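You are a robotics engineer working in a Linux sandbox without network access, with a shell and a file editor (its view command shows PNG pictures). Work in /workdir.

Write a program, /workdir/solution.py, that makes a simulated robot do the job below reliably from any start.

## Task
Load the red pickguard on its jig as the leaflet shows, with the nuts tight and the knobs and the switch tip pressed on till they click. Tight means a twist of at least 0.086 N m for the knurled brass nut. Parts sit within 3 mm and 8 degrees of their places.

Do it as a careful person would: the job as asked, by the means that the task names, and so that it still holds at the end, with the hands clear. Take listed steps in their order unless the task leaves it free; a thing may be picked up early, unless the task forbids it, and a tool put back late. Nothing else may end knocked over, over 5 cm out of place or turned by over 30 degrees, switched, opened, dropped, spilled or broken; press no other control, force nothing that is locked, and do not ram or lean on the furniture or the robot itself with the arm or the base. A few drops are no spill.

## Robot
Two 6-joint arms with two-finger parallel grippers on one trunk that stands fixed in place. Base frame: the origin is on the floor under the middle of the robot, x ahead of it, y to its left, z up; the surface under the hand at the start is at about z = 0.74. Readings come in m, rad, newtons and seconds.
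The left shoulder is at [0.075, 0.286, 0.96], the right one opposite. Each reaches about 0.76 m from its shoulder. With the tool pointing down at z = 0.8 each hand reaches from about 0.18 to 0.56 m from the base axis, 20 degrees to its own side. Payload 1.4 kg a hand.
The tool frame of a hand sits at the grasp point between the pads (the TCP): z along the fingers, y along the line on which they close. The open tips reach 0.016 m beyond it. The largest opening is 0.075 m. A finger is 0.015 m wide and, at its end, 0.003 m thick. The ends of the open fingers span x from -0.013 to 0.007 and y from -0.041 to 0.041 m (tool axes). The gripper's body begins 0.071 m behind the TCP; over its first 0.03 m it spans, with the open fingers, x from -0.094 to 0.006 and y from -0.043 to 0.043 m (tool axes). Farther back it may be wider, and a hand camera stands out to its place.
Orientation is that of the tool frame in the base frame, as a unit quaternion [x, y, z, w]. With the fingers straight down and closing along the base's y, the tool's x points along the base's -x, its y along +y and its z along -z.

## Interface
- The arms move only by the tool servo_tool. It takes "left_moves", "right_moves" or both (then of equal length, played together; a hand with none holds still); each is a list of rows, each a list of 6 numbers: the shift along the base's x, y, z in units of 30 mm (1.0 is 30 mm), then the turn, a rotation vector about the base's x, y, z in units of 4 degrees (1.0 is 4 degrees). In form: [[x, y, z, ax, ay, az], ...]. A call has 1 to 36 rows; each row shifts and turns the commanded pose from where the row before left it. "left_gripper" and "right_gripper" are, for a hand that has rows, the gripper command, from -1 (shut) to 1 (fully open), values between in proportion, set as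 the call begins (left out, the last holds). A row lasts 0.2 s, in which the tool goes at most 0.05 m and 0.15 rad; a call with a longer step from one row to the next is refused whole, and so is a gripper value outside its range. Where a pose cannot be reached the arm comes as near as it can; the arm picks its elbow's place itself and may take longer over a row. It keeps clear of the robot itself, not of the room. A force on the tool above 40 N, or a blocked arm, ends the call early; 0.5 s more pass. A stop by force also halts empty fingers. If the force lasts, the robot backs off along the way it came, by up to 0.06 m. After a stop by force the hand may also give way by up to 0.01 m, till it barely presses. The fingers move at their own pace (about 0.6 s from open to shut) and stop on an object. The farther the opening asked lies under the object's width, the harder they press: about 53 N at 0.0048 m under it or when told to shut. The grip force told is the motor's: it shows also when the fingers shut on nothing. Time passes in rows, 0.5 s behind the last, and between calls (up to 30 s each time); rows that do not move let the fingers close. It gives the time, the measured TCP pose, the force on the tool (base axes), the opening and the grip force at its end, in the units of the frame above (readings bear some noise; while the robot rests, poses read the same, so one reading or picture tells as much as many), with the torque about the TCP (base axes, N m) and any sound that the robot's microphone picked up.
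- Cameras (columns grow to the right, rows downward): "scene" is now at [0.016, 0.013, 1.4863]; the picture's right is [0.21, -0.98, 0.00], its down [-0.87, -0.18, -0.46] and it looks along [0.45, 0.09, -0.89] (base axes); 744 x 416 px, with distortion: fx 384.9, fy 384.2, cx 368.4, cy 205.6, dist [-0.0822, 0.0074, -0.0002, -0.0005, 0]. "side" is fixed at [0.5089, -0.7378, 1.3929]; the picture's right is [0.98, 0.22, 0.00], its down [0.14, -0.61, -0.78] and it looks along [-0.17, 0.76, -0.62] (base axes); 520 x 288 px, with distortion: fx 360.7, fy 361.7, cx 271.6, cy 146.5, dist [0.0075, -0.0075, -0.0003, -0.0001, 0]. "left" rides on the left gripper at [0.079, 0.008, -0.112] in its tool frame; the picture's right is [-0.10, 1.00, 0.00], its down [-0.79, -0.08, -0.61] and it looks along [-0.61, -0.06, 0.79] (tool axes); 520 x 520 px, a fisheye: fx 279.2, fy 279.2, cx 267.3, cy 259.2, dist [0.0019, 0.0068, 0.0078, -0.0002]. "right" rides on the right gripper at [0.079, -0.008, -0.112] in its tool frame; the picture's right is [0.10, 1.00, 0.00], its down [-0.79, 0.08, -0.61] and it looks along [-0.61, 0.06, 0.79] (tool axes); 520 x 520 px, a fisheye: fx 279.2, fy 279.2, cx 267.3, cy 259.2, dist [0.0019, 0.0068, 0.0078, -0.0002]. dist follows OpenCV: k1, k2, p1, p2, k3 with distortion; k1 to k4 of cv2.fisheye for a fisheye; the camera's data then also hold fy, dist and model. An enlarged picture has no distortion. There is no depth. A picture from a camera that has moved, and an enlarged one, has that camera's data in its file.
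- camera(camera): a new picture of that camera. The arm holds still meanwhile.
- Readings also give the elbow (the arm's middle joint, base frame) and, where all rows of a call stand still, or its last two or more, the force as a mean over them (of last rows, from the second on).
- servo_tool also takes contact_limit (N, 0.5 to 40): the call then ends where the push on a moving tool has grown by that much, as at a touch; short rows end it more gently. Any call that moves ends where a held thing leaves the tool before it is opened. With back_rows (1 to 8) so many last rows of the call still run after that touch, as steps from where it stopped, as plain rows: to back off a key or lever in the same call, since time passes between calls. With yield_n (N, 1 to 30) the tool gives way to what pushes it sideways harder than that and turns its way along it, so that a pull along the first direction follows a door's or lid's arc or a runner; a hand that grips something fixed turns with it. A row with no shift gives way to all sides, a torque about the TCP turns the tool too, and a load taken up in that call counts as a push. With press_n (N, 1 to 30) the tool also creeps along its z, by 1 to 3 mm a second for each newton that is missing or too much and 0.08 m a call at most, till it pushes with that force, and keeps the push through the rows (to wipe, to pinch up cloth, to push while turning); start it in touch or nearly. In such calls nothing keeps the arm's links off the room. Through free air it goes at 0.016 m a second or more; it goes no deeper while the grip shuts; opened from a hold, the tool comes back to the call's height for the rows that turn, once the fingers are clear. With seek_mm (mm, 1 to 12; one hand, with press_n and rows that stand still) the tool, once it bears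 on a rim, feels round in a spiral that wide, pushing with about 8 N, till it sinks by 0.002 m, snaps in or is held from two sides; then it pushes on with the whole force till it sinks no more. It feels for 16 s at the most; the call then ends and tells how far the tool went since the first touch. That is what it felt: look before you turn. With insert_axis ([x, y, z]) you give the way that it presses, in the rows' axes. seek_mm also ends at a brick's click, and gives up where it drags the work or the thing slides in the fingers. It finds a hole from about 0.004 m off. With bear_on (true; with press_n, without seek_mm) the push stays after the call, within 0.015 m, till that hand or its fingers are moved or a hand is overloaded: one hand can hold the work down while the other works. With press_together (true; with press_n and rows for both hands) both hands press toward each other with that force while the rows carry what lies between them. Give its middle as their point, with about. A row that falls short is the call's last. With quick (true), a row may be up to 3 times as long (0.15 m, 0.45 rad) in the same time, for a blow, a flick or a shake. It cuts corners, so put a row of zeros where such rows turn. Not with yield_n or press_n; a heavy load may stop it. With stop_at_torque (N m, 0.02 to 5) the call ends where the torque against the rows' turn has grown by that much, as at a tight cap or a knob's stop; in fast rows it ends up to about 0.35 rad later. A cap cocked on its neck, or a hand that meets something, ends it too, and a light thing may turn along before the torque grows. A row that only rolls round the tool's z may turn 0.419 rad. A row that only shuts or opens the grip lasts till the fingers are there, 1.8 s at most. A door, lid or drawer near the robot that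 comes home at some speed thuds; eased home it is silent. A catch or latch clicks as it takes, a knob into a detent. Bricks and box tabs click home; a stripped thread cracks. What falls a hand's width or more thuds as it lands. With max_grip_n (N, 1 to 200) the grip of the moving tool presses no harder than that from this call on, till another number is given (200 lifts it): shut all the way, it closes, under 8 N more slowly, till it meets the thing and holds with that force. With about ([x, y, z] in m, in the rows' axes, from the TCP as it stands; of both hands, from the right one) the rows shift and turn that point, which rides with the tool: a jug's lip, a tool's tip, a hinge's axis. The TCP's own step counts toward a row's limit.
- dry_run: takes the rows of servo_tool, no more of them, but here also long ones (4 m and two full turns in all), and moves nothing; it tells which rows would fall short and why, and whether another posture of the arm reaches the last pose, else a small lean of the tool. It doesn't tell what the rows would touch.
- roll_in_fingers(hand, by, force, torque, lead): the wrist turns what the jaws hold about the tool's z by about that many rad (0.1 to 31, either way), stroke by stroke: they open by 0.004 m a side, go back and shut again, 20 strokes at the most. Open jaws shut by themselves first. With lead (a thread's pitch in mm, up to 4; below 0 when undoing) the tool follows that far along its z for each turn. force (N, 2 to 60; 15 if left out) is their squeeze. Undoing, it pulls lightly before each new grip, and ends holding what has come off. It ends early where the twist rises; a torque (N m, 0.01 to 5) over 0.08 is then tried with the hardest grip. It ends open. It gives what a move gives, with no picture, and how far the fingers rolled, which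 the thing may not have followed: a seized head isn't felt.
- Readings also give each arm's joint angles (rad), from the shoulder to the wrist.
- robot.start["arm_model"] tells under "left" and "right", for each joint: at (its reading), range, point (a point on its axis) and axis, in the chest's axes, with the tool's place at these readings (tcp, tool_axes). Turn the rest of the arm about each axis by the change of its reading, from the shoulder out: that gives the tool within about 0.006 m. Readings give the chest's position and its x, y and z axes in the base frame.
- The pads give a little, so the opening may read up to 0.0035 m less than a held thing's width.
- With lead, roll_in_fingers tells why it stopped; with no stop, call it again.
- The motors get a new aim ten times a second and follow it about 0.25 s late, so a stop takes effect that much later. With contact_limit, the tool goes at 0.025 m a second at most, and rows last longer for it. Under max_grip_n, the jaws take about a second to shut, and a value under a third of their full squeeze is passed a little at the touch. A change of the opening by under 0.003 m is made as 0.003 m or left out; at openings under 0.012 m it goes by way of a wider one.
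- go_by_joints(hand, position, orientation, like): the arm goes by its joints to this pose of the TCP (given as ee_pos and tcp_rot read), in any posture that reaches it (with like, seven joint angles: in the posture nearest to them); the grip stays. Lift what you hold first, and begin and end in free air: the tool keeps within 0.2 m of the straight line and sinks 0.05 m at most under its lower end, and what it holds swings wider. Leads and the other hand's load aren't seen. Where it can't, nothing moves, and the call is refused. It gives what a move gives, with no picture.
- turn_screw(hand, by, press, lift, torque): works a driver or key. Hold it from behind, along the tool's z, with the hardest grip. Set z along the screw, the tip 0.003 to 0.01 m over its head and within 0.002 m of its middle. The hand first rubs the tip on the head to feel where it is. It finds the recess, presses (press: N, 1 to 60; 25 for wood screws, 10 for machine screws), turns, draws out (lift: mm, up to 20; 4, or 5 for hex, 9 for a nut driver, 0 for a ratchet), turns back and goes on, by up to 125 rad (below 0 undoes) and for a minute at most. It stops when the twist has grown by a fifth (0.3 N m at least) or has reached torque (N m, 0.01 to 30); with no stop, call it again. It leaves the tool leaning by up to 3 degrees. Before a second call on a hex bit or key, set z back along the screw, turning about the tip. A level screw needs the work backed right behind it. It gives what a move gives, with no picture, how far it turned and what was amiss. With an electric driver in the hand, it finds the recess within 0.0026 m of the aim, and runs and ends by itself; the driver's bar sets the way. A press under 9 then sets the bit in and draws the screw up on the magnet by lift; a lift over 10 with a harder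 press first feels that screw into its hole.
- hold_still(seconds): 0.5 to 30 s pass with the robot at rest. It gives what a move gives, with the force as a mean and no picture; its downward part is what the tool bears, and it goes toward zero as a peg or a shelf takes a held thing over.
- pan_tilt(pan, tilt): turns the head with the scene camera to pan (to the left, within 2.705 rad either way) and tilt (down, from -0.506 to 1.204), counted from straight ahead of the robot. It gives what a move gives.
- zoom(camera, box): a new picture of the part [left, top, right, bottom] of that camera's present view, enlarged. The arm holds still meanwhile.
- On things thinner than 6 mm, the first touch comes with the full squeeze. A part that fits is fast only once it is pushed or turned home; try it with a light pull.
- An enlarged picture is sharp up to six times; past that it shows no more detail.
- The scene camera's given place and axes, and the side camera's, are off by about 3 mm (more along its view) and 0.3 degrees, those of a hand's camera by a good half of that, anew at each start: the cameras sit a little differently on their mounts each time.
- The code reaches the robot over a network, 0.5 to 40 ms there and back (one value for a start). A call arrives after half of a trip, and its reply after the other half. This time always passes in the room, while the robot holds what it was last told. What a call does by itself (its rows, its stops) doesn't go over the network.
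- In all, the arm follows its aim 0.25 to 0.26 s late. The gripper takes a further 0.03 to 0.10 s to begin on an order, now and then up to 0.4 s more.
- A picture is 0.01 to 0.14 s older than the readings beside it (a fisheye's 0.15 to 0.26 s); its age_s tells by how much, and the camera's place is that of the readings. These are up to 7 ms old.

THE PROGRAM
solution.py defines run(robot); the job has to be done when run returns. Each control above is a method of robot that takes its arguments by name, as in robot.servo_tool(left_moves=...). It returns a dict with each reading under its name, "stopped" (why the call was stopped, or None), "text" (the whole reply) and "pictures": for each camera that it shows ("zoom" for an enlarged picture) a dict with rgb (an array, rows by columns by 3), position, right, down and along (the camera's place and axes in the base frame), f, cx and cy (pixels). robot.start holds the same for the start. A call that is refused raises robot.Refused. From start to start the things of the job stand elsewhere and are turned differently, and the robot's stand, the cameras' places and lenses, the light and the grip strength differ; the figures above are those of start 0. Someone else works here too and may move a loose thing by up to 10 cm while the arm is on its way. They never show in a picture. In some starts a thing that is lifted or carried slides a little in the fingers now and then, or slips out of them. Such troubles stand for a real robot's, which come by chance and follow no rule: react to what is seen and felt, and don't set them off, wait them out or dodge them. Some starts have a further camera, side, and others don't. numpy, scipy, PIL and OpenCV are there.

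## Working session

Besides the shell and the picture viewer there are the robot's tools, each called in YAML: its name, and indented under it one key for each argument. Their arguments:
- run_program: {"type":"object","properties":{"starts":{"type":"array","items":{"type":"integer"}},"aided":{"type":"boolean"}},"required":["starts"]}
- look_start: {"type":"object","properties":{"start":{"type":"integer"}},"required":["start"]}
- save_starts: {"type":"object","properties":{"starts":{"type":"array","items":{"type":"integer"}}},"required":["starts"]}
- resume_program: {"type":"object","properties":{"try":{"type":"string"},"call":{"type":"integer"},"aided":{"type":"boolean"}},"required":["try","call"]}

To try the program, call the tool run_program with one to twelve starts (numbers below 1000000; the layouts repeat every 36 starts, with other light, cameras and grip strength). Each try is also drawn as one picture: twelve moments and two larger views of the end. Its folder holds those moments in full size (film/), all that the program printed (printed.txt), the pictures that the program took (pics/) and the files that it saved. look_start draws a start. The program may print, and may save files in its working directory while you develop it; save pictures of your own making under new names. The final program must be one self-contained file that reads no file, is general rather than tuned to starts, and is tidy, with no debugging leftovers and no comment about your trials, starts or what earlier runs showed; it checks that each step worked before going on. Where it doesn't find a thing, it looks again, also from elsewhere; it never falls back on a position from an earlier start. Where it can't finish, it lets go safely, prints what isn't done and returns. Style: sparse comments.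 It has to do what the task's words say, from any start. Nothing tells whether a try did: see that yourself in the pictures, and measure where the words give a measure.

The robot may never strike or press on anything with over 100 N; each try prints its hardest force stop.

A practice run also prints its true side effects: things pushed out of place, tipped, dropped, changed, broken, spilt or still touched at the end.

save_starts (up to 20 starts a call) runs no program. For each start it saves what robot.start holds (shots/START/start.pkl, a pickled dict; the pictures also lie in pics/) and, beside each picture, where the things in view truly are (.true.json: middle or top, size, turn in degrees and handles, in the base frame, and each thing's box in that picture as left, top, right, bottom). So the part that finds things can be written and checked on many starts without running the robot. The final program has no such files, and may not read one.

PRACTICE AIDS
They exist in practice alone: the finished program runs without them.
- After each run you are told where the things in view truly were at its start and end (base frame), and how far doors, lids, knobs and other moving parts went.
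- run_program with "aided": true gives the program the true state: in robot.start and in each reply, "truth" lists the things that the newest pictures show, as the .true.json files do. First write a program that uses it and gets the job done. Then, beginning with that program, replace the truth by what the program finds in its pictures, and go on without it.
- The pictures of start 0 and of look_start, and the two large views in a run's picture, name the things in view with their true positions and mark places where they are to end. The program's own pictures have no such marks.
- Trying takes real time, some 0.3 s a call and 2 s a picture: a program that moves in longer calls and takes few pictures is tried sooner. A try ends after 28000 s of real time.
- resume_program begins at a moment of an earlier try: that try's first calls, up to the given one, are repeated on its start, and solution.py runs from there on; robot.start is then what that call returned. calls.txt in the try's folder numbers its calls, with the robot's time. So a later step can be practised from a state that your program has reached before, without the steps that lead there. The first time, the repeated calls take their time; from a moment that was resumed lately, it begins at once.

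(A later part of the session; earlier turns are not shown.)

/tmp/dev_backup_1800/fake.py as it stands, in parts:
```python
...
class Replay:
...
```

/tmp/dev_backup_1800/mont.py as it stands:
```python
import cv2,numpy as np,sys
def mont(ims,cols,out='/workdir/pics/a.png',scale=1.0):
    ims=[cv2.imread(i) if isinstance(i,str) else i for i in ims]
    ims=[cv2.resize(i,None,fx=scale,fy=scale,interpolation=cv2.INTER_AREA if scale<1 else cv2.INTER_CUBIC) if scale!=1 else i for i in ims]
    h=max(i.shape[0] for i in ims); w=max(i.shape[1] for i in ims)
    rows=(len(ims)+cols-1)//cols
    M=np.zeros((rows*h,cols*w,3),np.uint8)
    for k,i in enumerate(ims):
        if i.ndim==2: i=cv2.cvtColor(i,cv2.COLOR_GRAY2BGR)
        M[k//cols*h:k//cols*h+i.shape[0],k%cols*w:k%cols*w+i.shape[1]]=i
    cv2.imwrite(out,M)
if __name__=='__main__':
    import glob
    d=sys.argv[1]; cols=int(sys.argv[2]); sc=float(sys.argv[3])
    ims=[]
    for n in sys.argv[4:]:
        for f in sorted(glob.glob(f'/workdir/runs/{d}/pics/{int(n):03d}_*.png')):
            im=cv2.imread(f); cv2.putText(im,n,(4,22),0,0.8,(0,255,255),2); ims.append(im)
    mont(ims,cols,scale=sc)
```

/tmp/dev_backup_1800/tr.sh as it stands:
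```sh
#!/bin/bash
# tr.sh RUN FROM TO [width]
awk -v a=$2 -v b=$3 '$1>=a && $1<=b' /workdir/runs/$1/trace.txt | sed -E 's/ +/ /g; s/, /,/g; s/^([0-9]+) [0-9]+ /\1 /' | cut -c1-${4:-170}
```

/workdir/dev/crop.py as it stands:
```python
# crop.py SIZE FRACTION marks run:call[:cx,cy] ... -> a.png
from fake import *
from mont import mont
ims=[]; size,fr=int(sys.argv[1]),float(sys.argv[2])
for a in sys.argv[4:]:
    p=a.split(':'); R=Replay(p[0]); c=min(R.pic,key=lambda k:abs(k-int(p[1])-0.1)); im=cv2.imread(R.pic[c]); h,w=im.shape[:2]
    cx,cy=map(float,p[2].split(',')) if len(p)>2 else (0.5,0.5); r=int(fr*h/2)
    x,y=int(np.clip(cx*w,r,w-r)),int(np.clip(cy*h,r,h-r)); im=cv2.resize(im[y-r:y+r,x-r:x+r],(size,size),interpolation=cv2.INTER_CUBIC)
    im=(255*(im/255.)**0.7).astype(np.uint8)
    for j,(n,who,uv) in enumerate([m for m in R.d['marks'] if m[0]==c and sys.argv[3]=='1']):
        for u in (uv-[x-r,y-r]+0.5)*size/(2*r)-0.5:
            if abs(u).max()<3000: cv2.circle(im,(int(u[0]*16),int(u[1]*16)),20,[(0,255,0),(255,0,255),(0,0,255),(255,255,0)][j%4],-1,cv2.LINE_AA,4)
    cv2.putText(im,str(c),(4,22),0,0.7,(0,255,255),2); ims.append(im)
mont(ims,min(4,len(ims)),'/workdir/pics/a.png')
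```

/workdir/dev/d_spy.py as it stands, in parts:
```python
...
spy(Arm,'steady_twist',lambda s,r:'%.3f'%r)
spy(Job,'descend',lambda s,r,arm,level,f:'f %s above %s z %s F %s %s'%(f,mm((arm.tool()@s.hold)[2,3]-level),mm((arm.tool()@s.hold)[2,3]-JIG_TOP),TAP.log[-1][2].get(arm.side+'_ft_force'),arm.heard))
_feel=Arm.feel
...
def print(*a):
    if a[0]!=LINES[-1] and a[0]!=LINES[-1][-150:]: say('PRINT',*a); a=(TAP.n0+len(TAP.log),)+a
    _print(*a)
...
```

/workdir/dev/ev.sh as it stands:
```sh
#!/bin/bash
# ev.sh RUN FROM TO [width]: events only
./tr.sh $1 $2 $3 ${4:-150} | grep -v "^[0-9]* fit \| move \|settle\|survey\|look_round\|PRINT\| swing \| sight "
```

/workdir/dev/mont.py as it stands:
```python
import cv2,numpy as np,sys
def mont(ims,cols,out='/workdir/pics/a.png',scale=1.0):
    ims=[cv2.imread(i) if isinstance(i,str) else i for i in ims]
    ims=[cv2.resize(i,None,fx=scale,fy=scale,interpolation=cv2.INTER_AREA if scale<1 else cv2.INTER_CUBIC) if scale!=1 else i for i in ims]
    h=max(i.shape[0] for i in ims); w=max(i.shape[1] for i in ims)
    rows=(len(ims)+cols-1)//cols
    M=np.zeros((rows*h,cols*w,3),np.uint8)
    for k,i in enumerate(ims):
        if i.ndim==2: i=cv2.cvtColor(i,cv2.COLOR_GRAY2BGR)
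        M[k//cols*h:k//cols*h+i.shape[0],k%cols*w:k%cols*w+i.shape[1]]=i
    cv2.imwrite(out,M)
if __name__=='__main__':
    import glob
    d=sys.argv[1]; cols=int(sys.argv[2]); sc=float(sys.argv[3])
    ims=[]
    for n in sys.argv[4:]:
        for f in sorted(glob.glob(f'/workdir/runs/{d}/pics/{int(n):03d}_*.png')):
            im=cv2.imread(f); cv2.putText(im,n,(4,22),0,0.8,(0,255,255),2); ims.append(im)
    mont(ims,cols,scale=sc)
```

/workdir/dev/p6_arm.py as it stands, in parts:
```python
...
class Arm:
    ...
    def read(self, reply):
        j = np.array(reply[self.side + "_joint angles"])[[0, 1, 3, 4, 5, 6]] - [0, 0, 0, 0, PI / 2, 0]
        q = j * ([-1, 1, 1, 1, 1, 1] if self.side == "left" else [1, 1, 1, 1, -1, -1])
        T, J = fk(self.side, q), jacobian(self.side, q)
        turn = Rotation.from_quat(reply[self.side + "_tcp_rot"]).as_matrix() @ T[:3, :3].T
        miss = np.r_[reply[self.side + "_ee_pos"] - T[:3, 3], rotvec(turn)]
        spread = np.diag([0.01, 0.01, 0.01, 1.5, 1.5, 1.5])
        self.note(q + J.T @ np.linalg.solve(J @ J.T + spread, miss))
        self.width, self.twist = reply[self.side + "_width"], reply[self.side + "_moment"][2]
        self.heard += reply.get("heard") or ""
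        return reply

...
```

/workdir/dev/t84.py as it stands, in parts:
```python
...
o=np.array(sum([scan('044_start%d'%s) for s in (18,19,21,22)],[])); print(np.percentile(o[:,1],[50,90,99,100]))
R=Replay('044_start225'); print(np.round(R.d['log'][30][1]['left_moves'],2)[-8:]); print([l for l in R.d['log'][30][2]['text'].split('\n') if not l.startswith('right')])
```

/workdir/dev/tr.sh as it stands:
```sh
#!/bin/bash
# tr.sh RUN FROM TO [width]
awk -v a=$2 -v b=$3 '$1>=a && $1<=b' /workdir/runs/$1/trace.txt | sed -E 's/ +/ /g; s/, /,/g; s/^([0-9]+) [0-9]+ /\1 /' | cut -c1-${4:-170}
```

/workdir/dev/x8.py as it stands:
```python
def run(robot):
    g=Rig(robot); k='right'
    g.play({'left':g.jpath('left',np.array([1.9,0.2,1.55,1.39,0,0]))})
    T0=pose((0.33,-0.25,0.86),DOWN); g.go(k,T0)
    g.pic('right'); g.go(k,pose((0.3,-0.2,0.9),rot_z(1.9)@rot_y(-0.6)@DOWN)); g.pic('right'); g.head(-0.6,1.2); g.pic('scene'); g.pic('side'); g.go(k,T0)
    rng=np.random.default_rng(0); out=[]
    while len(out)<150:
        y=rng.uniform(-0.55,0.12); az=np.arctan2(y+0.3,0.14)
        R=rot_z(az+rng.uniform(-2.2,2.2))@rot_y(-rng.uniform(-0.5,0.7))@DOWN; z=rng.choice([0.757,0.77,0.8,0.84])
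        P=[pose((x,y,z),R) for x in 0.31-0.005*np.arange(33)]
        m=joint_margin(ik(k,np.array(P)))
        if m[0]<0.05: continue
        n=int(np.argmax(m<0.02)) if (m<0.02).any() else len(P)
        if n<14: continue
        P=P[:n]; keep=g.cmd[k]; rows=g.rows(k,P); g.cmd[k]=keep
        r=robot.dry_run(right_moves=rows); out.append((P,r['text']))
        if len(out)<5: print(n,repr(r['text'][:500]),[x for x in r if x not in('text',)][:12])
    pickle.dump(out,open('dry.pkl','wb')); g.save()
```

```bash
cd /workdir/dev && python crop.py 400 1.0 1 044_start218:517 044_start218:540 044_start218:543 044_start218:547 
```

```text
(no output)
```

View /workdir/pics/a.png

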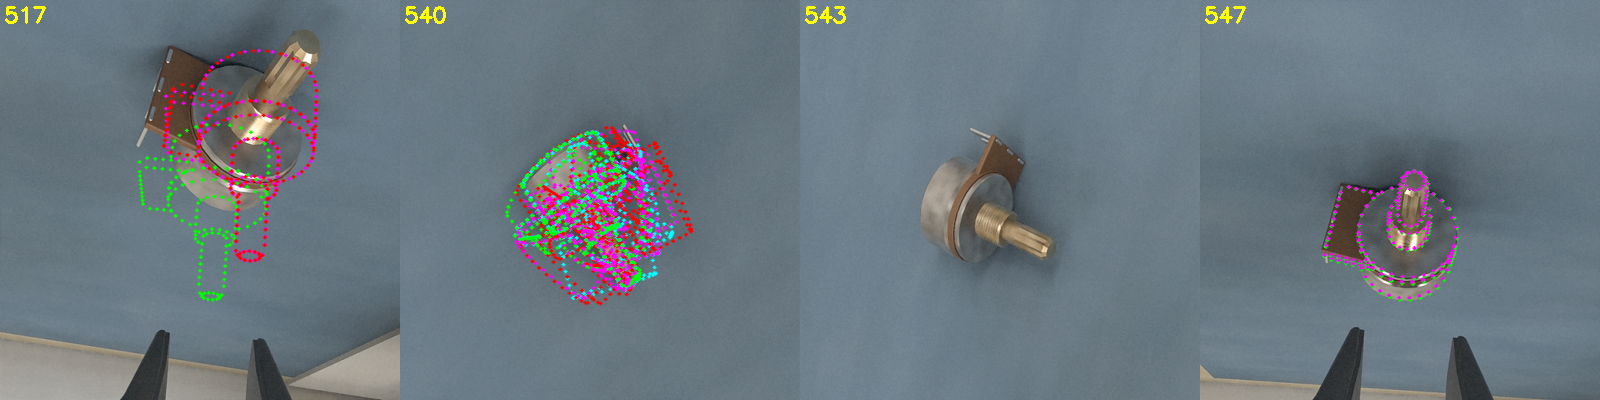

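```bash
cd /workdir/dev && cat > t89.py <<'E'
from fake import *
import numpy as np,sys,pickle
np.set_printoptions(precision=3,suppress=True)
R=Replay(sys.argv[1])
for c in range(int(sys.argv[2]),int(sys.argv[3])):
    n,k,r=R.d['log'][c-1]
    s='right' if 'right_moves' in k else 'left' if 'left_moves' in k else None
    if s: print(c,s,len(k[s+'_moves']),np.array(r[s+'_ee_pos']),np.array(r[s+'_ft_force']),'q',np.round(r[s+'_joint angles'],2),str(r['stopped'])[:150], 'heard' in r.get('text','') and r['text'][r['text'].find('heard'):][:30] or '')
    else: print(c,n,k.get('camera'))
E
python t89.py 044_start218 511 518; python t89.py 044_start218 547 553; python t89.py 044_start218 629 632; grep "PICK\|survey" /workdir/runs/044_start218/trace.txt | awk '$1<512' | sed -E 's/ +/ /g; s/, /,/g' | cut -c1-420
```

```text
511 zoom left
512 left 33 [-0.032  0.566  0.994] [-0.7 -0.7  0.1] q [-1.9   0.2   0.    1.54  1.4   1.57 -0.01] None 
513 go_by_joints None
514 right 1 [-0.031 -0.563  0.994] [ 0.4  0.9 -0.2] q [-1.9   0.19  0.    1.56  1.38  1.57 -0.  ] None 
515 right 36 [ 0.414 -0.175  0.94 ] [ 0.2 -0.3 -0.6] q [0.36 0.35 0.   1.56 1.   1.62 0.07] None 
516 right 18 [ 0.656 -0.081  0.801] [-0.1 -0.4 -0.3] q [0.36 1.16 0.   0.88 0.37 1.63 0.07] None 
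517 zoom right
547 zoom right
548 right 2 [ 0.623 -0.086  0.785] [-0.4  0.2  0.8] q [0.42 1.06 0.   1.13 0.28 1.87 0.36] None 
549 right 1 [ 0.621 -0.085  0.781] [-2.2 -1.1  0.4] q [0.42 1.06 0.   1.14 0.27 1.87 0.36] None 
550 right 1 [ 0.624 -0.084  0.783] [-1.8 -1.1  0.3] q [0.42 1.06 0.   1.14 0.26 1.86 0.36] None 
551 right 5 [ 0.628 -0.082  0.776] [-0.6 -0.3  1.8] q [0.42 1.09 0.   1.13 0.22 1.87 0.36] None 
552 go_by_joints None
629 right 1 [ 0.634 -0.082  0.783] [ 1.9  0.3 -0.9] q [0.42 1.1  0.   1.08 0.26 1.87 0.33] None 
630 right 1 [ 0.634 -0.082  0.783] [ 0.2  0.2 -0.6] q [0.42 1.1  0.   1.08 0.26 1.87 0.33] None 
631 right 5 [ 0.642 -0.08   0.776] [-2.  -0.5  2.2] q [0.41 1.15 0.   1.01 0.28 1.85 0.34] None 
18 13 survey (10) jig [473.9,185.7,770.0] pickgua(463,427,761|5) coil(483,-3,740|93) coil(566,10,740|68) coil(546,-101,740|164) cover(741,-94,740|71) cover(396,-190,740|0) cover(535,-185,740|167) switch(317,485,740|95) pot(661,-83,740|-75) pot(365,-42,740|125) pot(274,87,740|-39) knob(426,-143,740|-0) knob(452,-77,740|-0) knob(353,-97,740|0) nut(382,6,740|0) nut(426,29,740|-0) nut(290,190,740|0) lying s(299,271,740|-
76 149 PICK coil left [483.4,-2.8,740.0] w 14.0 lean 22 final
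130 218 PICK coil left [545.9,-101.5,740.0] w 14.0 lean 42 final
180 277 PICK coil left [566.1,10.0,740.0] w 65.6 lean 32 final
217 316 PICK cover right [395.9,-189.7,740.0] w 18.4 lean -0 via [403.9,-94.3]
238 353 PICK cover left [404.2,-94.4,740.0] w 18.4 lean -22 final
279 417 PICK cover right [534.9,-185.0,740.0] w 18.4 lean 42 via [483.9,-14.3]
300 455 PICK cover left [483.7,-14.5,740.0] w 18.4 lean 22 final
352 559 PICK cover right [687.8,-101.2,740.3] w 70.4 lean 55 via [483.9,-14.3]
383 605 PICK cover left [485.0,-15.4,739.4] w 18.4 lean -12 final
415 652 PICK pot left [273.7,86.8,740.0] w 9.5 lean -0 final
461 696 PICK pot left [365.0,-41.7,740.0] w 9.5 lean -0 final
511 749 PICK pot right [660.6,-82.6,740.0] w 9.5 lean 42 final
```

```bash
cd /workdir/dev && cat p6_arm.py
```

```text
FULL_OPENING = 0.075
STIFFNESS = np.array([80.0, 80.0, 80.0, 10.0, 10.0, 10.0])
SLACK = np.array([2.3, 0.7, 0.3, 0.3, 1.0, 0.5]) * 1e-3
MOST_LEAD = np.array([4, 10, 6, 30, 30, 15]) * 1e-3
CAMERA_PLACE = np.array([0.079, 0.0, -0.112])
# Calibration: joint offsets, the root's displacement, the camera's displacement, sag for each N m.
MODEL_MEAN = np.r_[np.zeros(18), 0, 0.7, 0.7, 5, 20, 0] * 1e-3
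MODEL_SIGMA = np.r_[30, 30, 30, 60, 60, 60, 10, 10, 10, 12, 12, 12, 2, 2, 2, 3.5, 3.5, 3.5, 0.1, 0.5, 0.7, 4, 15, 0.1] * 1e-3


class Failed(Exception):
    pass


def eased(q0, q1, side, step=0.035, turn=0.11):
    """Joint values along a straight way in joint space, slow at both ends."""
    probes = [fk(side, q0 + (q1 - q0) * s) for s in np.linspace(0, 1, 7)]
    gaps = np.array([difference(a, b) for a, b in zip(probes, probes[1:])])
    n = 6 * max(np.linalg.norm(gaps[:, :3], axis=1).max() / step, np.linalg.norm(gaps[:, 3:], axis=1).max() / turn)
    speeds = np.ones(int(np.ceil(n)) + 2)
    speeds[[0, -1]], speeds[-2] = 0.3, 0.7
    return [q0 + (q1 - q0) * s for s in np.cumsum(speeds) / speeds.sum()]


class Arm:
    """One arm: its readings, where they put the hand in the workplace, and moves that allow for friction."""

    def __init__(self, robot, side):
        self.robot, self.side = robot, side
        self.model, self.drift = MODEL_MEAN.copy(), np.eye(4)
        self.play, self.bias, self.drag = np.zeros(6), np.zeros(6), np.zeros(6)
        self.q, self.heard, self.stop, self.wood = None, "", None, None
        self.read(robot.start)
        self.aim, self.rest, self.lost = fk(side, self.q), self.q, True
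        self.opening, self.calm, self.lead, self.wary = FULL_OPENING, True, np.zeros(6), 0.0
        self.first_view = View(robot.start["pictures"][side])
        self.mount, self.tips_seen = inv(self.aim) @ self.first_view.T, None

    def read(self, reply):
        j = np.array(reply[self.side + "_joint angles"])[[0, 1, 3, 4, 5, 6]] - [0, 0, 0, 0, PI / 2, 0]
        q = j * ([-1, 1, 1, 1, 1, 1] if self.side == "left" else [1, 1, 1, 1, -1, -1])
        T, J = fk(self.side, q), jacobian(self.side, q)
        turn = Rotation.from_quat(reply[self.side + "_tcp_rot"]).as_matrix() @ T[:3, :3].T
        miss = np.r_[reply[self.side + "_ee_pos"] - T[:3, 3], rotvec(turn)]
        spread = np.diag([0.01, 0.01, 0.01, 1.5, 1.5, 1.5])
        self.note(q + J.T @ np.linalg.solve(J @ J.T + spread, miss))
        self.width, self.twist = reply[self.side + "_width"], reply[self.side + "_moment"][2]
        self.heard += reply.get("heard") or ""
        return reply

    def note(self, q):
        if self.q is not None:
            self.play = np.clip(self.play + q - self.q, -SLACK, SLACK)
        self.q = q

    def true_pose(self, q, play, model):
        bent = q - play + model[:6] + model[18:] * gravity_torque(self.side, q)
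        return self.root(model) @ fk(self.side, bent)

    def root(self, model):
        return self.drift @ pose(ARM_ROOT[self.side]) @ nudge(model[6:12]) @ pose(-ARM_ROOT[self.side])

    def tool(self, q=None):
        return self.true_pose(self.q if q is None else q, self.play, self.model)

    def rough_joints(self, T):
        return ik(self.side, inv(self.root(self.model)) @ T) - self.model[:6] - self.model[18:] * [0, 9, 5, 0.5, 0, 0]

    def joints(self, T):
        q = ik(self.side, inv(self.root(self.model)) @ T) - self.model[:6]
        if not (np.isfinite(q).all() and q[2] > 0.4):
            raise Failed("a pose is out of reach")
        q = q - self.model[18:] * gravity_torque(self.side, q)
        return q + np.clip(self.play + q - self.q, -SLACK, SLACK)

    def friction(self, q):
        load = np.abs(gravity_torque(self.side, q))
        return np.array([3.0, 1.3 * load[1], 8.0, 3.5 + 5 * load[3], 5.0, 5.0]) * 1e-3 + self.drag

    def resync(self):
        """Makes the commanded pose known again, and takes off any push."""
        aim = fk(self.side, self.q + self.bias)
        try:
            self.read(self.robot.go_by_joints(hand=self.side, position=aim[:3, 3].tolist(),
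                                              orientation=Rotation.from_matrix(aim[:3, :3]).as_quat().tolist()))
        except self.robot.Refused:
            aim = aim if self.lost else self.aim
        self.aim, self.rest, self.lead, self.lost = aim, self.q, np.zeros(6), False

    def rows(self, aims):
        rows = []
        for q in aims:
            T = fk(self.side, np.clip(q, JOINT_LOW + 0.002, JOINT_HIGH - 0.002))
            row = np.r_[(T[:3, 3] - self.aim[:3, 3]) / 0.03, rotvec(T[:3, :3] @ self.aim[:3, :3].T) / np.radians(4)]
            parts = int(max(norm(row[:3]) / 1.6, norm(row[3:]) / 2.1)) + 1
            rows += [(row.round(9) / parts).tolist()] * parts
            self.aim = T
        return rows

    def send(self, aims, still=0, **options):
        """Plays joint aims; tells whether all of them ran."""
        if self.lost:
            self.resync()
        rows, self.calm = self.rows(aims) + [[0.0] * 6] * still, still > 1 or not aims
        for i in range(0, len(rows), 36):
            reply = self.read(self.robot.servo_tool(**{self.side + "_moves": rows[i:i + 36]}, **options))
            self.stop = reply["stopped"]
            if self.stop or any("out of reach" in key for key in reply):
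                self.lost, self.wary = True, self.wary + 0.006 * ("robot's body" in reply["text"])
                return False
        return True

    def follow(self, path, push=None, still=0, **options):
        """Goes through these joint values, each joint led by its friction; push adds a force row by row."""
        if self.lost:
            self.resync()
        aims, before, start = [], self.q, self.q
        for i, q in enumerate(path):
            way = np.clip((q - before) / 0.0006, -1, 1) * (np.abs(path[-1] - start) + 4 * np.abs(q - before) > 0.002)
            aims.append(q + way * self.friction(q) + self.bias + (0 if push is None else push[i]))
            before = q
        for q in path[:-1]:
            self.note(q)
        done = self.send(aims, still, **options)
        self.rest, self.lead = self.q, np.zeros(6)
        if done and push is None and still > 1:
            self.learn(aims[-1], way, 0.08)
        return done

    def learn(self, aim, way, rate):
        miss = np.clip(aim - self.q - way * self.friction(self.q) - self.bias, -0.008, 0.008) * (np.abs(way) == 1)
        self.bias = np.clip(self.bias + rate * miss, -0.02, 0.02)
        self.drag = np.clip(self.drag + rate * miss * way, -0.002, 0.008)

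    def step(self, change, gain=0.45):
        """One small move of some joints, led further the longer they fall short; the others rest amid their friction."""
        way, before = np.sign(change), self.q
        self.send([np.where(way, self.q, self.rest) + change + way * 0.9 * self.friction(self.q) + self.bias + self.lead])
        self.rest = np.where(way, self.q, self.rest)
        short = np.abs(way) * np.clip(change - (self.q - before), -0.006, 0.006)
        self.lead = np.clip(self.lead + gain * short, -MOST_LEAD, MOST_LEAD)

    def line(self, T, step=0.012):
        A = self.tool()
        shift, turn = T[:3, 3] - A[:3, 3], rotvec(T[:3, :3] @ A[:3, :3].T)
        speeds = np.ones(int(max(norm(shift) / step, norm(turn) / 0.08)) + 2)
        speeds[-1] = 0.4
        return [self.joints(pose(A[:3, 3] + s * shift, rot(s * turn) @ A[:3, :3])) for s in np.cumsum(speeds) / speeds.sum()]

    def move(self, T, step=0.012, **options):
        if not self.follow(self.line(T, step), **options) or norm((self.tool() - T)[:3, 3]) > 0.012:
            raise Failed("the %s arm was stopped" % self.side)

    def settle(self, goal, hold=np.eye(4), within=0.001, reach=0.02, rise=0.0, tries=6):
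        """Small steps of shoulder and wrist till a frame held by the hand is at goal; gives what is left.

        reach weighs the heading. With rise, it stops that high, where the shoulder alone would carry it on to goal."""
        for attempt in range(tries + 1):
            P, J = self.tool() @ hold, jacobian(self.side, self.q, hold[:3, 3])
            miss = np.r_[goal[:3, 3] - P[:3, 3], rotvec(goal[:3, :3] @ P[:3, :3].T)[2] * (reach > 0)]
            slope = J[:2, 1] / J[2, 1] * (rise > 0)
            miss[:3] -= np.r_[slope * miss[2], -rise]
            error = max(norm(miss[:2]), abs(miss[3]) * reach)
            level = abs(miss[2]) < max(0.4 * rise, within)
            if (level and error < within) or attempt == tries:
                return error
            J = np.vstack([J[:2] - np.outer(slope, J[2]), J[2], J[5]])
            joints, aims = ([3, 4, 5], [0, 1, 3]) if level else ([1, 3, 4, 5], [0, 1, 2, 3])
            change = np.zeros(6)
            change[joints] = np.linalg.solve(J[np.ix_(aims, joints)], miss[aims])
            self.step(change * (np.abs(change) * [0, 0.5, 0, 0.25, 0.18, reach] > 0.5 * within))

    def feel(self, goal, hold, reach, sink, tries=12):
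        """Lowers a held frame lightly onto goal's level and slides it toward goal; tells whether it sank in."""
        for _ in range(tries):
            P, J = self.tool() @ hold, jacobian(self.side, self.q, hold[:3, 3])
            miss = np.r_[goal[:3, 3] - P[:3, 3], rotvec(goal[:3, :3] @ P[:3, :3].T)[2] * (reach > 0)]
            if miss[2] > sink:
                return True
            miss[:2] -= J[:2, 1] / J[2, 1] * min(miss[2], 0)
            change = np.zeros(6)
            change[3:] = np.linalg.solve(J[[0, 1, 5], 3:], miss[[0, 1, 3]])
            change *= np.abs(change) * [0, 0, 0, 0.25, 0.18, reach] > 0.00015
            change[1] = max(miss[2] - sink - 0.001, -0.003) / J[2, 1]
            self.step(change, 0.9)
        return goal[2, 3] - (self.tool() @ hold)[2, 3] > sink

    def touch(self, goal, hold):
        """Lowers a held frame in short steps till it comes to rest near goal; tells whether it does."""
        heights = [(self.tool() @ hold)[2, 3]]
        while heights[-1] > goal[2, 3] - 0.006 and len(heights) < 12:
            self.feel(shifted(goal, [0, 0, heights[-1] - goal[2, 3]]), hold, 0.0, 0.001, 1)
            heights.append((self.tool() @ hold)[2, 3])
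            if len(heights) > 3 and heights[-4] - heights[-1] < 0.001:
                return True
        return False

    def bear(self, path, forces, point, still=0):
        """Follows a path while a point of the tool pushes down with these forces."""
        forces = np.broadcast_to(forces, len(path))
        return self.follow(path, [jacobian(self.side, q, point)[2] * -f / STIFFNESS for q, f in zip(path, forces)], still)

    def swing(self, T, axis, angle, force=0.0, step=0.14):
        """Turns the tool from pose T about a vertical axis while it bears down; tells whether it got there."""
        speeds = np.ones(int(abs(angle) / step) + 1 + (abs(angle) > 0.5))
        speeds[[0, -1]] = 0.6
        path = [self.joints(turned(T, a, axis)) for a in angle * np.cumsum(speeds) / speeds.sum()]
        return self.bear(path, force, apply(inv(T), axis))

    def steady_twist(self):
        twists = [self.twist]
        for _ in range(3):
            self.send([], still=1)
            twists.append(self.twist)
        return np.mean(twists)

    def grip_options(self, opening):
        self.opening = float(np.clip(opening, 0, FULL_OPENING))
        return {self.side + "_gripper": 2 * self.opening / FULL_OPENING - 1}

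    def grip(self, opening, **options):
        self.send([], still=1, **self.grip_options(opening), **options)

    def relax(self):
        self.follow([self.q])

    def shut(self):
        """Closes gently first, so that a part that is met askew isn't flung away."""
        self.relax()
        self.grip(0, max_grip_n=7)
        self.grip(0, max_grip_n=200)

    def picture(self, point, radius):
        """An enlarged picture of a ball round a point, with the camera's true pose."""
        if not self.calm:
            self.send([], still=1)
        lens, local = self.first_view, apply(inv(self.tool() @ self.mount_error(self.model) @ self.mount), point)
        half = float(np.clip(lens.f[0] * np.arctan2(radius, norm(local)), 42, 200))
        u, v = np.clip(lens.pixels(local), half, lens.w - half)
        reply = self.robot.zoom(camera=self.side, box=[u - half, v - half, u + half, v + half])
        if self.side + "_ee_pos" in reply:
            self.read(reply)
        view = View(reply["pictures"]["zoom"])
        view.arm, view.width, view.q, view.play = self, self.width, self.q, self.play
        self.place_view(view)
        return view

    def mount_error(self, model):
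        return pose(CAMERA_PLACE) @ nudge(model[12:18]) @ pose(-CAMERA_PLACE)

    def place_view(self, view):
        view.tool = self.true_pose(view.q, view.play, self.model)
        view.T = view.tool @ self.mount_error(self.model) @ self.mount

    def find_fingers(self, views):
        """Measures where the open fingertips lie before the camera."""
        views, frame = [copy(view) for view in views], pose(FINGERTIP)
        for view in views:
            view.T = self.mount
        edges = carried(FINGER_EDGES, inv(frame))
        fit = fit_pose(views, lambda *_: edges, frame, frame, [0.004] * 3 + [0.003] * 3, (20, 14, 10, 6, 4, 2.5))
        self.tips_seen = fit.pose[:3, 3] if fit.support > 0.4 else None

    def calibrate(self, sightings):
        """Fits the model to pictures, each a known pose as seen from the camera; gives those that agree with each other."""
        def misses(model, used):
            out = [(model - MODEL_MEAN) / MODEL_SIGMA]
            for view, seen, anchor, weight in used:
                camera = self.true_pose(view.q, view.play, model) @ self.mount_error(model) @ self.mount
                out.append(weight @ difference(camera @ seen, anchor))
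            if self.tips_seen is not None:
                out.append((apply(self.mount_error(model), self.tips_seen) - FINGERTIP) / 0.00025)
            return np.concatenate(out)

        def fitted(used):
            fit = least_squares(misses, self.model, x_scale=MODEL_SIGMA, max_nfev=10, args=(used,))
            return np.sqrt(np.mean(fit.fun ** 2)), fit.x, used

        error, model, used = fitted(sightings)
        while error > 1.3 and len(used) > 3:
            error, model, used = min((fitted(used[:i] + used[i + 1:]) for i in range(len(used))), key=lambda option: option[0])
        self.model = model
        return used
```

```bash
cd /workdir/dev && cat p7_plan.py
```

```text
CELL = 0.001
MAP_LOW, MAP_SIZE = np.array([0.0, -0.75]), (1000, 1600)
SLAB_LOW, SLAB_HIGH = np.array([-0.3, -0.435, 0.798]), np.array([0.163, 0.435, 0.863])
HAND_FAR = np.linalg.norm(HAND[:, [0, 2]] - [2, 16], axis=1) * MM
LEANS = np.radians([-40, -30, -22, -12, 0, 12, 22, 32, 42, 50, 55, 59])
HOVER = 0.028
# The elbow's bend under which the arm follows badly.
STRAIGHT = 0.6


def map_cells(xy):
    return np.round((np.asarray(xy)[..., :2] - MAP_LOW) / CELL).astype(np.int32)


class Relief:
    """The heights of all that stands on the table, and copies of them that are widened by some mm."""

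    def __init__(self, ground, things):
        self.heights = ground.copy()
        for thing in things:
            for solid in thing.shape.solids:
                corners = apply(thing.pose, solid.corners)
                cells = map_cells(corners)
                low = np.clip(cells.min(0), 0, MAP_SIZE)
                patch = self.heights[low[0]:cells[:, 0].max() + 1, low[1]:cells[:, 1].max() + 1]
                if patch.size:
                    mask = cv2.fillConvexPoly(np.zeros(patch.shape, np.uint8), cv2.convexHull((cells - low)[:, ::-1].astype(np.int32)), 1)
                    patch[mask > 0] = np.maximum(patch[mask > 0], corners[:, 2].max())
        self.widened = {}

    def height(self, pts, spread):
        if spread not in self.widened:
            self.widened[spread] = cv2.dilate(self.heights, cv2.getStructuringElement(cv2.MORPH_ELLIPSE, (2 * spread + 1,) * 2))
        cells = np.clip(map_cells(pts), 0, np.array(MAP_SIZE) - 1)
        return self.widened[spread][cells[..., 0], cells[..., 1]]

    def room(self, tools, opening, spread=2):
        """How far each of these hands could sink before it comes too near to anything."""
        pts = hand_in(tools, opening)
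        near = HAND_FAR < 0.045
        gaps = [pts[:, part, 2] - self.height(pts[:, part], s) - 0.05 * np.maximum(HAND_FAR[part] - 0.012, 0)
                for part, s in ((near, spread), (~near, spread + 6))]
        return np.minimum(gaps[0].min(1), gaps[1].min(1))


def hand_in(tools, opening):
    pts = np.einsum("nij,pj->npi", tools[:, :3, :3], HAND[:, :3] * MM) + tools[:, None, :3, 3]
    return pts + (np.reshape(opening, (-1, 1)) * HAND[:, 3])[..., None] * tools[:, None, :3, 1]


def body_gap(arm, tools, opening):
    """Distance from the robot's own platform, shoulder and upper arm, by the worse of the true pose and the read one."""
    def from_line(pts, a, b):
        along = np.clip(((pts - a) * (b - a)).sum(-1) / ((b - a) ** 2).sum(-1), 0, 1)
        return np.linalg.norm(pts - a - along[..., None] * (b - a), axis=-1)

    def gaps_of(poses, q, openings):
        pts, root = hand_in(poses, openings), ARM_ROOT[arm.side]
        outside = np.maximum(SLAB_LOW - pts, pts - SLAB_HIGH)
        slab = np.linalg.norm(np.maximum(outside, 0), axis=-1) + np.minimum(outside.max(-1), 0)
        ahead = np.c_[np.cos(q[:, 0]), np.sin(q[:, 0]), np.zeros(len(q))][:, None]
        shoulder, lean = root + 0.02 * ahead, q[:, 1, None, None]
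        elbow = shoulder + UPPER * (np.sin(lean) * ahead + np.cos(lean) * [0, 0, 1])
        limbs = np.minimum(from_line(pts, root - [0, 0, 0.1], root - [0, 0, 0.04]) - 0.052, from_line(pts, shoulder, elbow) - 0.046)
        return np.minimum(slab, limbs).min(1)

    opening, gaps = np.broadcast_to(opening, len(tools)), np.full(len(tools), 0.1)
    q, near = np.nan_to_num(arm.rough_joints(tools)), np.flatnonzero(tools[:, 0, 3] < 0.38)
    gaps[near] = gaps_of(tools[near], q[near], opening[near])
    near = np.flatnonzero((gaps > 0) & (gaps < 0.035))
    if len(near):
        gaps[near] = np.minimum(gaps[near], gaps_of(np.array([fk(arm.side, row) for row in q[near]]), q[near], opening[near]))
    return gaps


TUCKED = ([0.35, 1.55, 1.0], [0.0, 1.55, 1.4])
PARKED = {"left": np.array([1.9, 0.2, 1.55, 1.39, 0, 0]), "right": np.array([-1.9, 0.2, 1.55, 1.39, 0, 0])}


def finger_pose(point, direction, lean):
    """The tool's pose with its lowest corner at point's height and the fingertips' middle over point."""
    R = rot_y(-lean) @ DOWN
    side = np.c_[FINGER_SIDE[:, 0], np.zeros(len(FINGER_SIDE)), FINGER_SIDE[:, 1]] @ R.T
    rim = np.vstack([np.linspace(side[i - 1], side[i], 60) for i in range(3)])
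    tip = rim[rim[:, 2] < rim[:, 2].min() + 3.5]
    turn = rot_z(direction - PI / 2)
    return pose(point - turn @ [(tip[:, 0].min() + tip[:, 0].max()) / 2, 0, tip[:, 2].min()] * MM, turn @ R)


Grasps = namedtuple("Grasps", "poses widths costs")


def grasps_of(kind, awkward):
    """Tool poses in the axes of a part."""
    # The pickguard's horn needs a hand that leans, so that the pads lie on its straight edges.
    rows, (best, weight) = [], (0.42, 4.0) if kind is GUARD else (-0.05, 1.4 if kind is NUT else 0.8)
    for grip in kind.grips:
        for direction, place, lean in product(np.radians(grip.directions), grip.places, LEANS):
            cost = grip.cost + 0.01 * norm(np.subtract(place, grip.places[0])) + weight * (lean - best) ** 2
            far_out = not -0.53 < lean < 0.88
            if awkward or (grip.cost < 1 and not far_out):
                # Leaning back, the heels of the pads would catch a pot's body.
                heel = 7 * max(-np.sin(lean), 0) * (kind is POT)
                rows.append((finger_pose(np.r_[place, grip.tips + heel] * MM, direction, lean), grip.width * MM, cost + 0.7 * far_out))
    if not rows:
        raise Failed("the %s can't be grasped as it lies" % kind.name)
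    return Grasps(*map(np.array, zip(*rows)))


def gape(width):
    return np.minimum(width + np.minimum(0.005 + width / 2, 0.014), FULL_OPENING)


def stretch(q):
    """How near the elbow is to straight, where small moves come out badly."""
    return np.maximum(1.0 - q[..., 2], 0) + 10 * np.maximum(0.66 - q[..., 2], 0)


def hovering(tools, rise=HOVER):
    """Poses above these. By the robot's platform, a hand that leans away from it rises along its fingers."""
    back, lifted = -tools[..., :3, 2] * [1, 1, 0], tools.copy()
    slanted = (tools[..., 0, 3] < SLAB_HIGH[0] + 0.03) & (back[..., 0] > 0)
    lifted[..., :3, 3] += rise * ([0, 0, 1] + slanted[..., None] * back)
    return lifted


def blind(tools, rise):
    """Whether the robot's platform hides the place of the fingertips from the camera of a hand this much higher."""
    tips, sights = tools[:, :3, :3] @ FINGERTIP + tools[:, :3, 3], tools[:, :3, :3] @ (CAMERA_PLACE - FINGERTIP) + [0, 0, rise]
    share = np.minimum((SLAB_HIGH[2] - tips[:, 2]) / np.maximum(sights[:, 2], 0.001), 1)
    return (np.abs(tips + share[:, None] * sights)[:, :2] < SLAB_HIGH[:2] + 0.012).all(1)


def ease(arm, tools, openings, relief, rise=HOVER, least_bend=0.68):
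    """The cost of bringing the hand down to each of these poses; infinite where it can't be done."""
    shape = tools.shape[:-2]
    tools, opening = tools.reshape(-1, 4, 4), np.broadcast_to(openings, shape).ravel()
    above = hovering(tools, rise)
    q = arm.rough_joints(tools)
    margin = np.minimum(joint_margin(q), joint_margin(arm.rough_joints(above)))
    cost = np.full(len(tools), np.inf)
    for chunk in np.array_split(np.flatnonzero((margin > 0.035) & (q[:, 2] > least_bend)), 1 + len(tools) // 4000):
        chunk = chunk[relief.room(tools[chunk], opening[chunk]) > -0.0005]
        gap = np.minimum(body_gap(arm, tools[chunk], opening[chunk]), body_gap(arm, above[chunk], opening[chunk])) - arm.wary
        tight = relief.room(tools[chunk], opening[chunk], 6) < -0.0005
        cost[chunk] = (np.where(gap > 0.005, 0, np.inf) + 40 * np.maximum(0.02 - gap, 0) + 0.6 * tight
                       + blind(tools[chunk], rise) + 5 * np.maximum(0.2 - margin[chunk], 0) + 2 * stretch(q[chunk]))
    return cost.reshape(shape)


Leg = namedtuple("Leg", "arm grasp width cost goal final")


def plan_legs(arms, grasps, start, goals, spots, relief, last=None, depth=3):
    """The cheapest first carry on the way from start to one of the goals, by way of spots on the table.

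    last(arm, grasps) gives an extra cost for each goal and grasp of the final carry."""
    def costs(poses):
        return np.array([ease(arm, poses[:, None] @ grasps.poses, gape(grasps.widths), relief) for arm in arms])

    at_start = costs(start[None])[:, 0]
    if not np.isfinite(at_start).any():
        return None
    useful = np.isfinite(at_start).any(0) | (grasps.costs < 1.2)
    at_start, grasps = at_start[:, useful], Grasps(*(column[useful] for column in grasps))
    at_goal = costs(goals) + (np.array([last(arm, grasps) for arm in arms]) if last else 0)
    finish = at_goal.min(1) + grasps.costs + grasps.costs ** 2
    direct = at_start + finish
    a, g = np.unravel_index(direct.argmin(), direct.shape)
    best = (direct[a, g], Leg(arms[a], *(column[g] for column in grasps), goals[at_goal[a, :, g].argmin()], True))
    if best[0] > 1.0 and len(spots):
        at_spot = costs(spots) + 0.5 * grasps.costs
        remaining = (at_spot + finish[:, None]).min((0, 2))
        for _ in range(depth - 2):
            onward = (at_spot + remaining[:, None]).min(1)
            remaining = np.minimum(remaining, 1.2 + (at_spot + onward[:, None]).min((0, 2)))
        total = 1.2 + at_start[:, None] + at_spot + remaining[:, None]
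        a, s, g = np.unravel_index(total.argmin(), total.shape)
        if total[a, s, g] < best[0]:
            best = (total[a, s, g], Leg(arms[a], *(column[g] for column in grasps), spots[s], False))
    return best[1] if np.isfinite(best[0]) else None


def random_tools(n, most_lean):
    tools = np.tile(np.eye(4), (n, 1, 1))
    angles = np.random.default_rng(1).uniform([-PI, 0, -PI], [PI, most_lean, PI], (n, 3))
    tools[:, :3, :3] = Rotation.from_euler("ZYZ", angles).as_matrix() @ DOWN
    return tools


def slides(arms, thing, relief, edge):
    """The shifts that keep a part on the bench and clear of the rest, each with the cost of grasping it there."""
    T, grasps = thing.pose, grasps_of(thing.kind, thing.is_propped())
    outline, lengths = apply(T, thing.shape.edges[::3, :3]), np.arange(0, 0.09, 0.005)
    for way in raised(ring(1, 24), 0):
        crowd = (np.abs(relief.height(outline + lengths[:, None, None] * way, 3) - relief.height(T[:3, 3], 0)) > 0.002).mean(1)
        inside = T[0, 3] + lengths * way[0] > min(edge + 0.05, T[0, 3]) - 0.001
        free = np.cumprod(inside & (crowd <= np.minimum.accumulate(crowd) + 0.02)).sum()
        for length in lengths[4:free:3]:
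            end = shifted(T, length * way)
            tools = np.array([turned(end, a, end[:3, 3]) for a in (-0.3, 0, 0.3)])[:, None] @ grasps.poses
            grasping = np.min([ease(arm, tools, gape(grasps.widths), relief) + grasps.costs for arm in arms], (0, 2))
            far = min(norm((end[:3, 3] - ARM_ROOT[arm.side])[:2]) for arm in arms)
            yield np.minimum(grasping, 3).mean() + 8 * max(far - 0.56, 0) + 3 * length, length * way


def hooks(arm, thing, own, way):
    """Poses of the shut hand, sunk in behind a part; how deep each catches it, and how far off its middle."""
    tools, rng = random_tools(60000, 1.3), np.random.default_rng(3)
    corners, side = apply(thing.pose, thing.shape.corners), np.cross([0, 0, 1], way)
    aside = rng.uniform(-0.4, 0.4, len(tools)) * np.ptp(corners @ side)
    behind = rng.uniform(-0.6, 1, len(tools)) * (np.ptp(corners @ way) / 2 + 0.016)
    tools[:, :3, 3] = thing.centre() + np.outer(aside, side) - np.outer(behind, way) - tools[:, :3, :3] @ FINGERTIP
    keep = np.flatnonzero(joint_margin(arm.rough_joints(tools)) > 0)[:5000]
    tools, aside = tools[keep], aside[keep]
    tools[:, 2, 3] -= np.minimum(own.room(tools, 0, 1), own.room(pose(0.002 * way) @ tools, 0, 1)) - 0.0005
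    depth = -own.room(pose(0.012 * way) @ tools, 0, 1)
    return tools[depth > 0.001], depth[depth > 0.001], np.abs(aside[depth > 0.001])


def plan_slide(arms, thing, relief, edge):
    """The arm, the pose in which its shut fingers catch behind a part, how deep, and the shift that brings it within reach."""
    own, options = Relief(np.full_like(relief.heights, apply(thing.pose, thing.shape.corners)[:, 2].min()), [thing]), []
    for rank, (cost, shift) in enumerate(sorted(slides(arms, thing, relief, edge), key=lambda option: option[0])[:40]):
        if options and rank > 7:
            break
        for arm in arms:
            tools, depth, aside = hooks(arm, thing, own, unit(shift))
            along_way = np.array([pose(s * shift) for s in (0, 0.5, 1.1)])[:, None] @ tools
            costs = cost + ease(arm, along_way, 0.0, relief, least_bend=0).max(0) + 0.004 / depth + 50 * aside + tools[:, 2, 2]
            if np.isfinite(costs).any():
                options.append((costs.min(), arm, tools[costs.argmin()], depth[costs.argmin()], shift))
    if not options:
        raise Failed("the %s is out of reach" % thing.name)
    return min(options, key=lambda option: option[0])[1:]


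def longest_stroke(arms, axis, opening, relief, near, failures):
    """The arm, first pose and angle of the longest clockwise turn of the fingertips about a point."""
    angles, options, rng = np.arange(0, -4 * PI, -0.07), [], np.random.default_rng(failures)
    for lean in np.radians([0, 12, 22, 32, 42]):
        first = finger_pose(axis, 0.0, lean)
        tools = np.array([turned(first, a, axis) for a in angles])
        for arm in arms:
            q = arm.rough_joints(tools)
            free = np.isfinite(ease(arm, tools, opening, relief, 0.006)) & (joint_margin(q) > 0.07)
            for start, end in np.flatnonzero(np.diff(np.r_[0, free, 0])).reshape(-1, 2):
                merit = 0.4 * (arm is near) - 1.5 * lean + rng.uniform(0, 0.5 * failures) - angles[end - 1]
                options += [(merit + angles[i] - 10 * stretch(q[i]), arm, tools[i], angles[i] - angles[end - 1]) for i in range(start, end - 12)]
    if not options:
        raise Failed("no hand can turn the nut")
    return max(options, key=lambda option: option[0])[1:]


def route(arm, goal, relief, opening, load=None):
    """Joint values from where the arm is to goal, over whatever stands between; load is points in the tool's axes."""
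    def lifted(q, rise, pulls=(0.0, 0.3, -0.5, 0.8)):
        T = arm.tool(q)
        inward, least = unit(np.r_[ARM_ROOT[arm.side][:2] - T[:2, 3], 0]), min(gap(q, q), 0.012) - 0.001
        for aside in [inward * pull for pull in pulls] + [[0.6, 0, 0], [1.2, 0, 0]]:
            raised_q = arm.rough_joints(shifted(T, rise * np.add(aside, [0, 0, 1]))) - arm.rough_joints(T) + q
            if joint_margin(raised_q) > 0.02 and gap(q, raised_q) > least:
                return raised_q
        return q

    def passed(a, b):
        return np.array([arm.tool(a + (b - a) * s) for s in np.linspace(0, 1, int(np.abs(b - a).max() / 0.025) + 2)])

    def gap(a, b):
        return body_gap(arm, passed(a, b), opening).min()

    def spare(a, b):
        tools = passed(a, b)
        near_end = np.linalg.norm(tools[:, None, :2, 3] - ends, axis=-1).min(1) < 0.012
        room = body_gap(arm, tools, opening).min()
        for part, spread in ((tools[near_end], 1), (tools[~near_end], 8)):
            room = min(room, relief.room(part, opening, spread).min(initial=1))
            if load is not None:
                pts = np.einsum("nij,pj->npi", part[:, :3, :3], load) + part[:, None, :3, 3]
                room = min(room, (pts[..., 2] - relief.height(pts, spread)).min(initial=1))
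        return room

    def ways():
        for rise in (0, 0.012, 0.025, 0.045, 0.07, 0.1, 0.14):
            yield [lifted(arm.q, rise), lifted(goal, rise)]
        lifts = ((0.025, (0, 0.3, -0.5)), (0.07, (0, 0.3, -0.5)), (0.14, (0, 0.3, -0.5)), (0.05, (1.5, 0)), (0.1, (1, 0)))
        for (rise, pulls), tuck in product(lifts, TUCKED):
            a, b = lifted(arm.q, rise, pulls), lifted(goal, rise, pulls)
            first, last = (np.r_[q[0], tuck, q[4:]] for q in (a, b))
            yield from ([a, b], [a, (first + last) / 2, b], [a, first, last, b])

    ends, best = np.array([arm.tool()[:2, 3], arm.tool(goal)[:2, 3]]), (-np.inf, None)
    given = min(spare(arm.q, arm.q), spare(goal, goal))
    for way in ways():
        room = min(spare(a, b) for a, b in zip(way, way[1:]))
        if room > best[0] + 0.001 and min(spare(arm.q, way[0]), spare(way[-1], goal)) > min(given, 0.004) - 0.002:
            best = (room, way)
        if best[0] > 0.012:
            break
    if best[0] < 0:
        raise Failed("there is no clear way for the %s arm" % arm.side)
    stops = [arm.q] + best[1] + [goal]
    return [q for a, b in zip(stops, stops[1:]) if np.abs(b - a).max() > 1e-4
            for q in eased(a, b, arm.side, float(np.clip(gap(a, b), 0.007, 0.035)))] or [goal]
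```

```bash
cd /workdir/dev && ./ev.sh 044_start218 332 364 150; python crop.py 400 1.0 0 044_start218:336 044_start218:352 044_start218:355 044_start218:361
```

```text
333 grip (1) 28.4
335 check_seated (1) SEATED cover [0.1,-0.5,0.0] [0.0,0.0,0.2]
335 STEP 6 cover
338 grip (1) 0.0
343 bear True 3.0 [758.3,-121.1,755.5] [-0.5,0.9,3.3]
344 bear True 3.0 [745.7,-121.3,756.2] [3.6,0.8,1.8]
345 bear True 3.0 [730.7,-121.5,756.3] [2.6,1.3,1.6]
346 bear True 3.0 [716.8,-122.5,756.0] [2.4,0.3,2.7]
347 bear True 3.0 [704.0,-122.6,756.3] [1.6,-0.1,1.3]
352 at_rest (0) cover [687.8,-101.2,749.3] tilt 0 sup 0.84
352 inspect (4) cover [687.8,-101.2,740.3] 73
352 slide (17) SLID
352 PICK cover right [687.8,-101.2,740.3] w 70.4 lean 55 via [483.9,-14.3]
```

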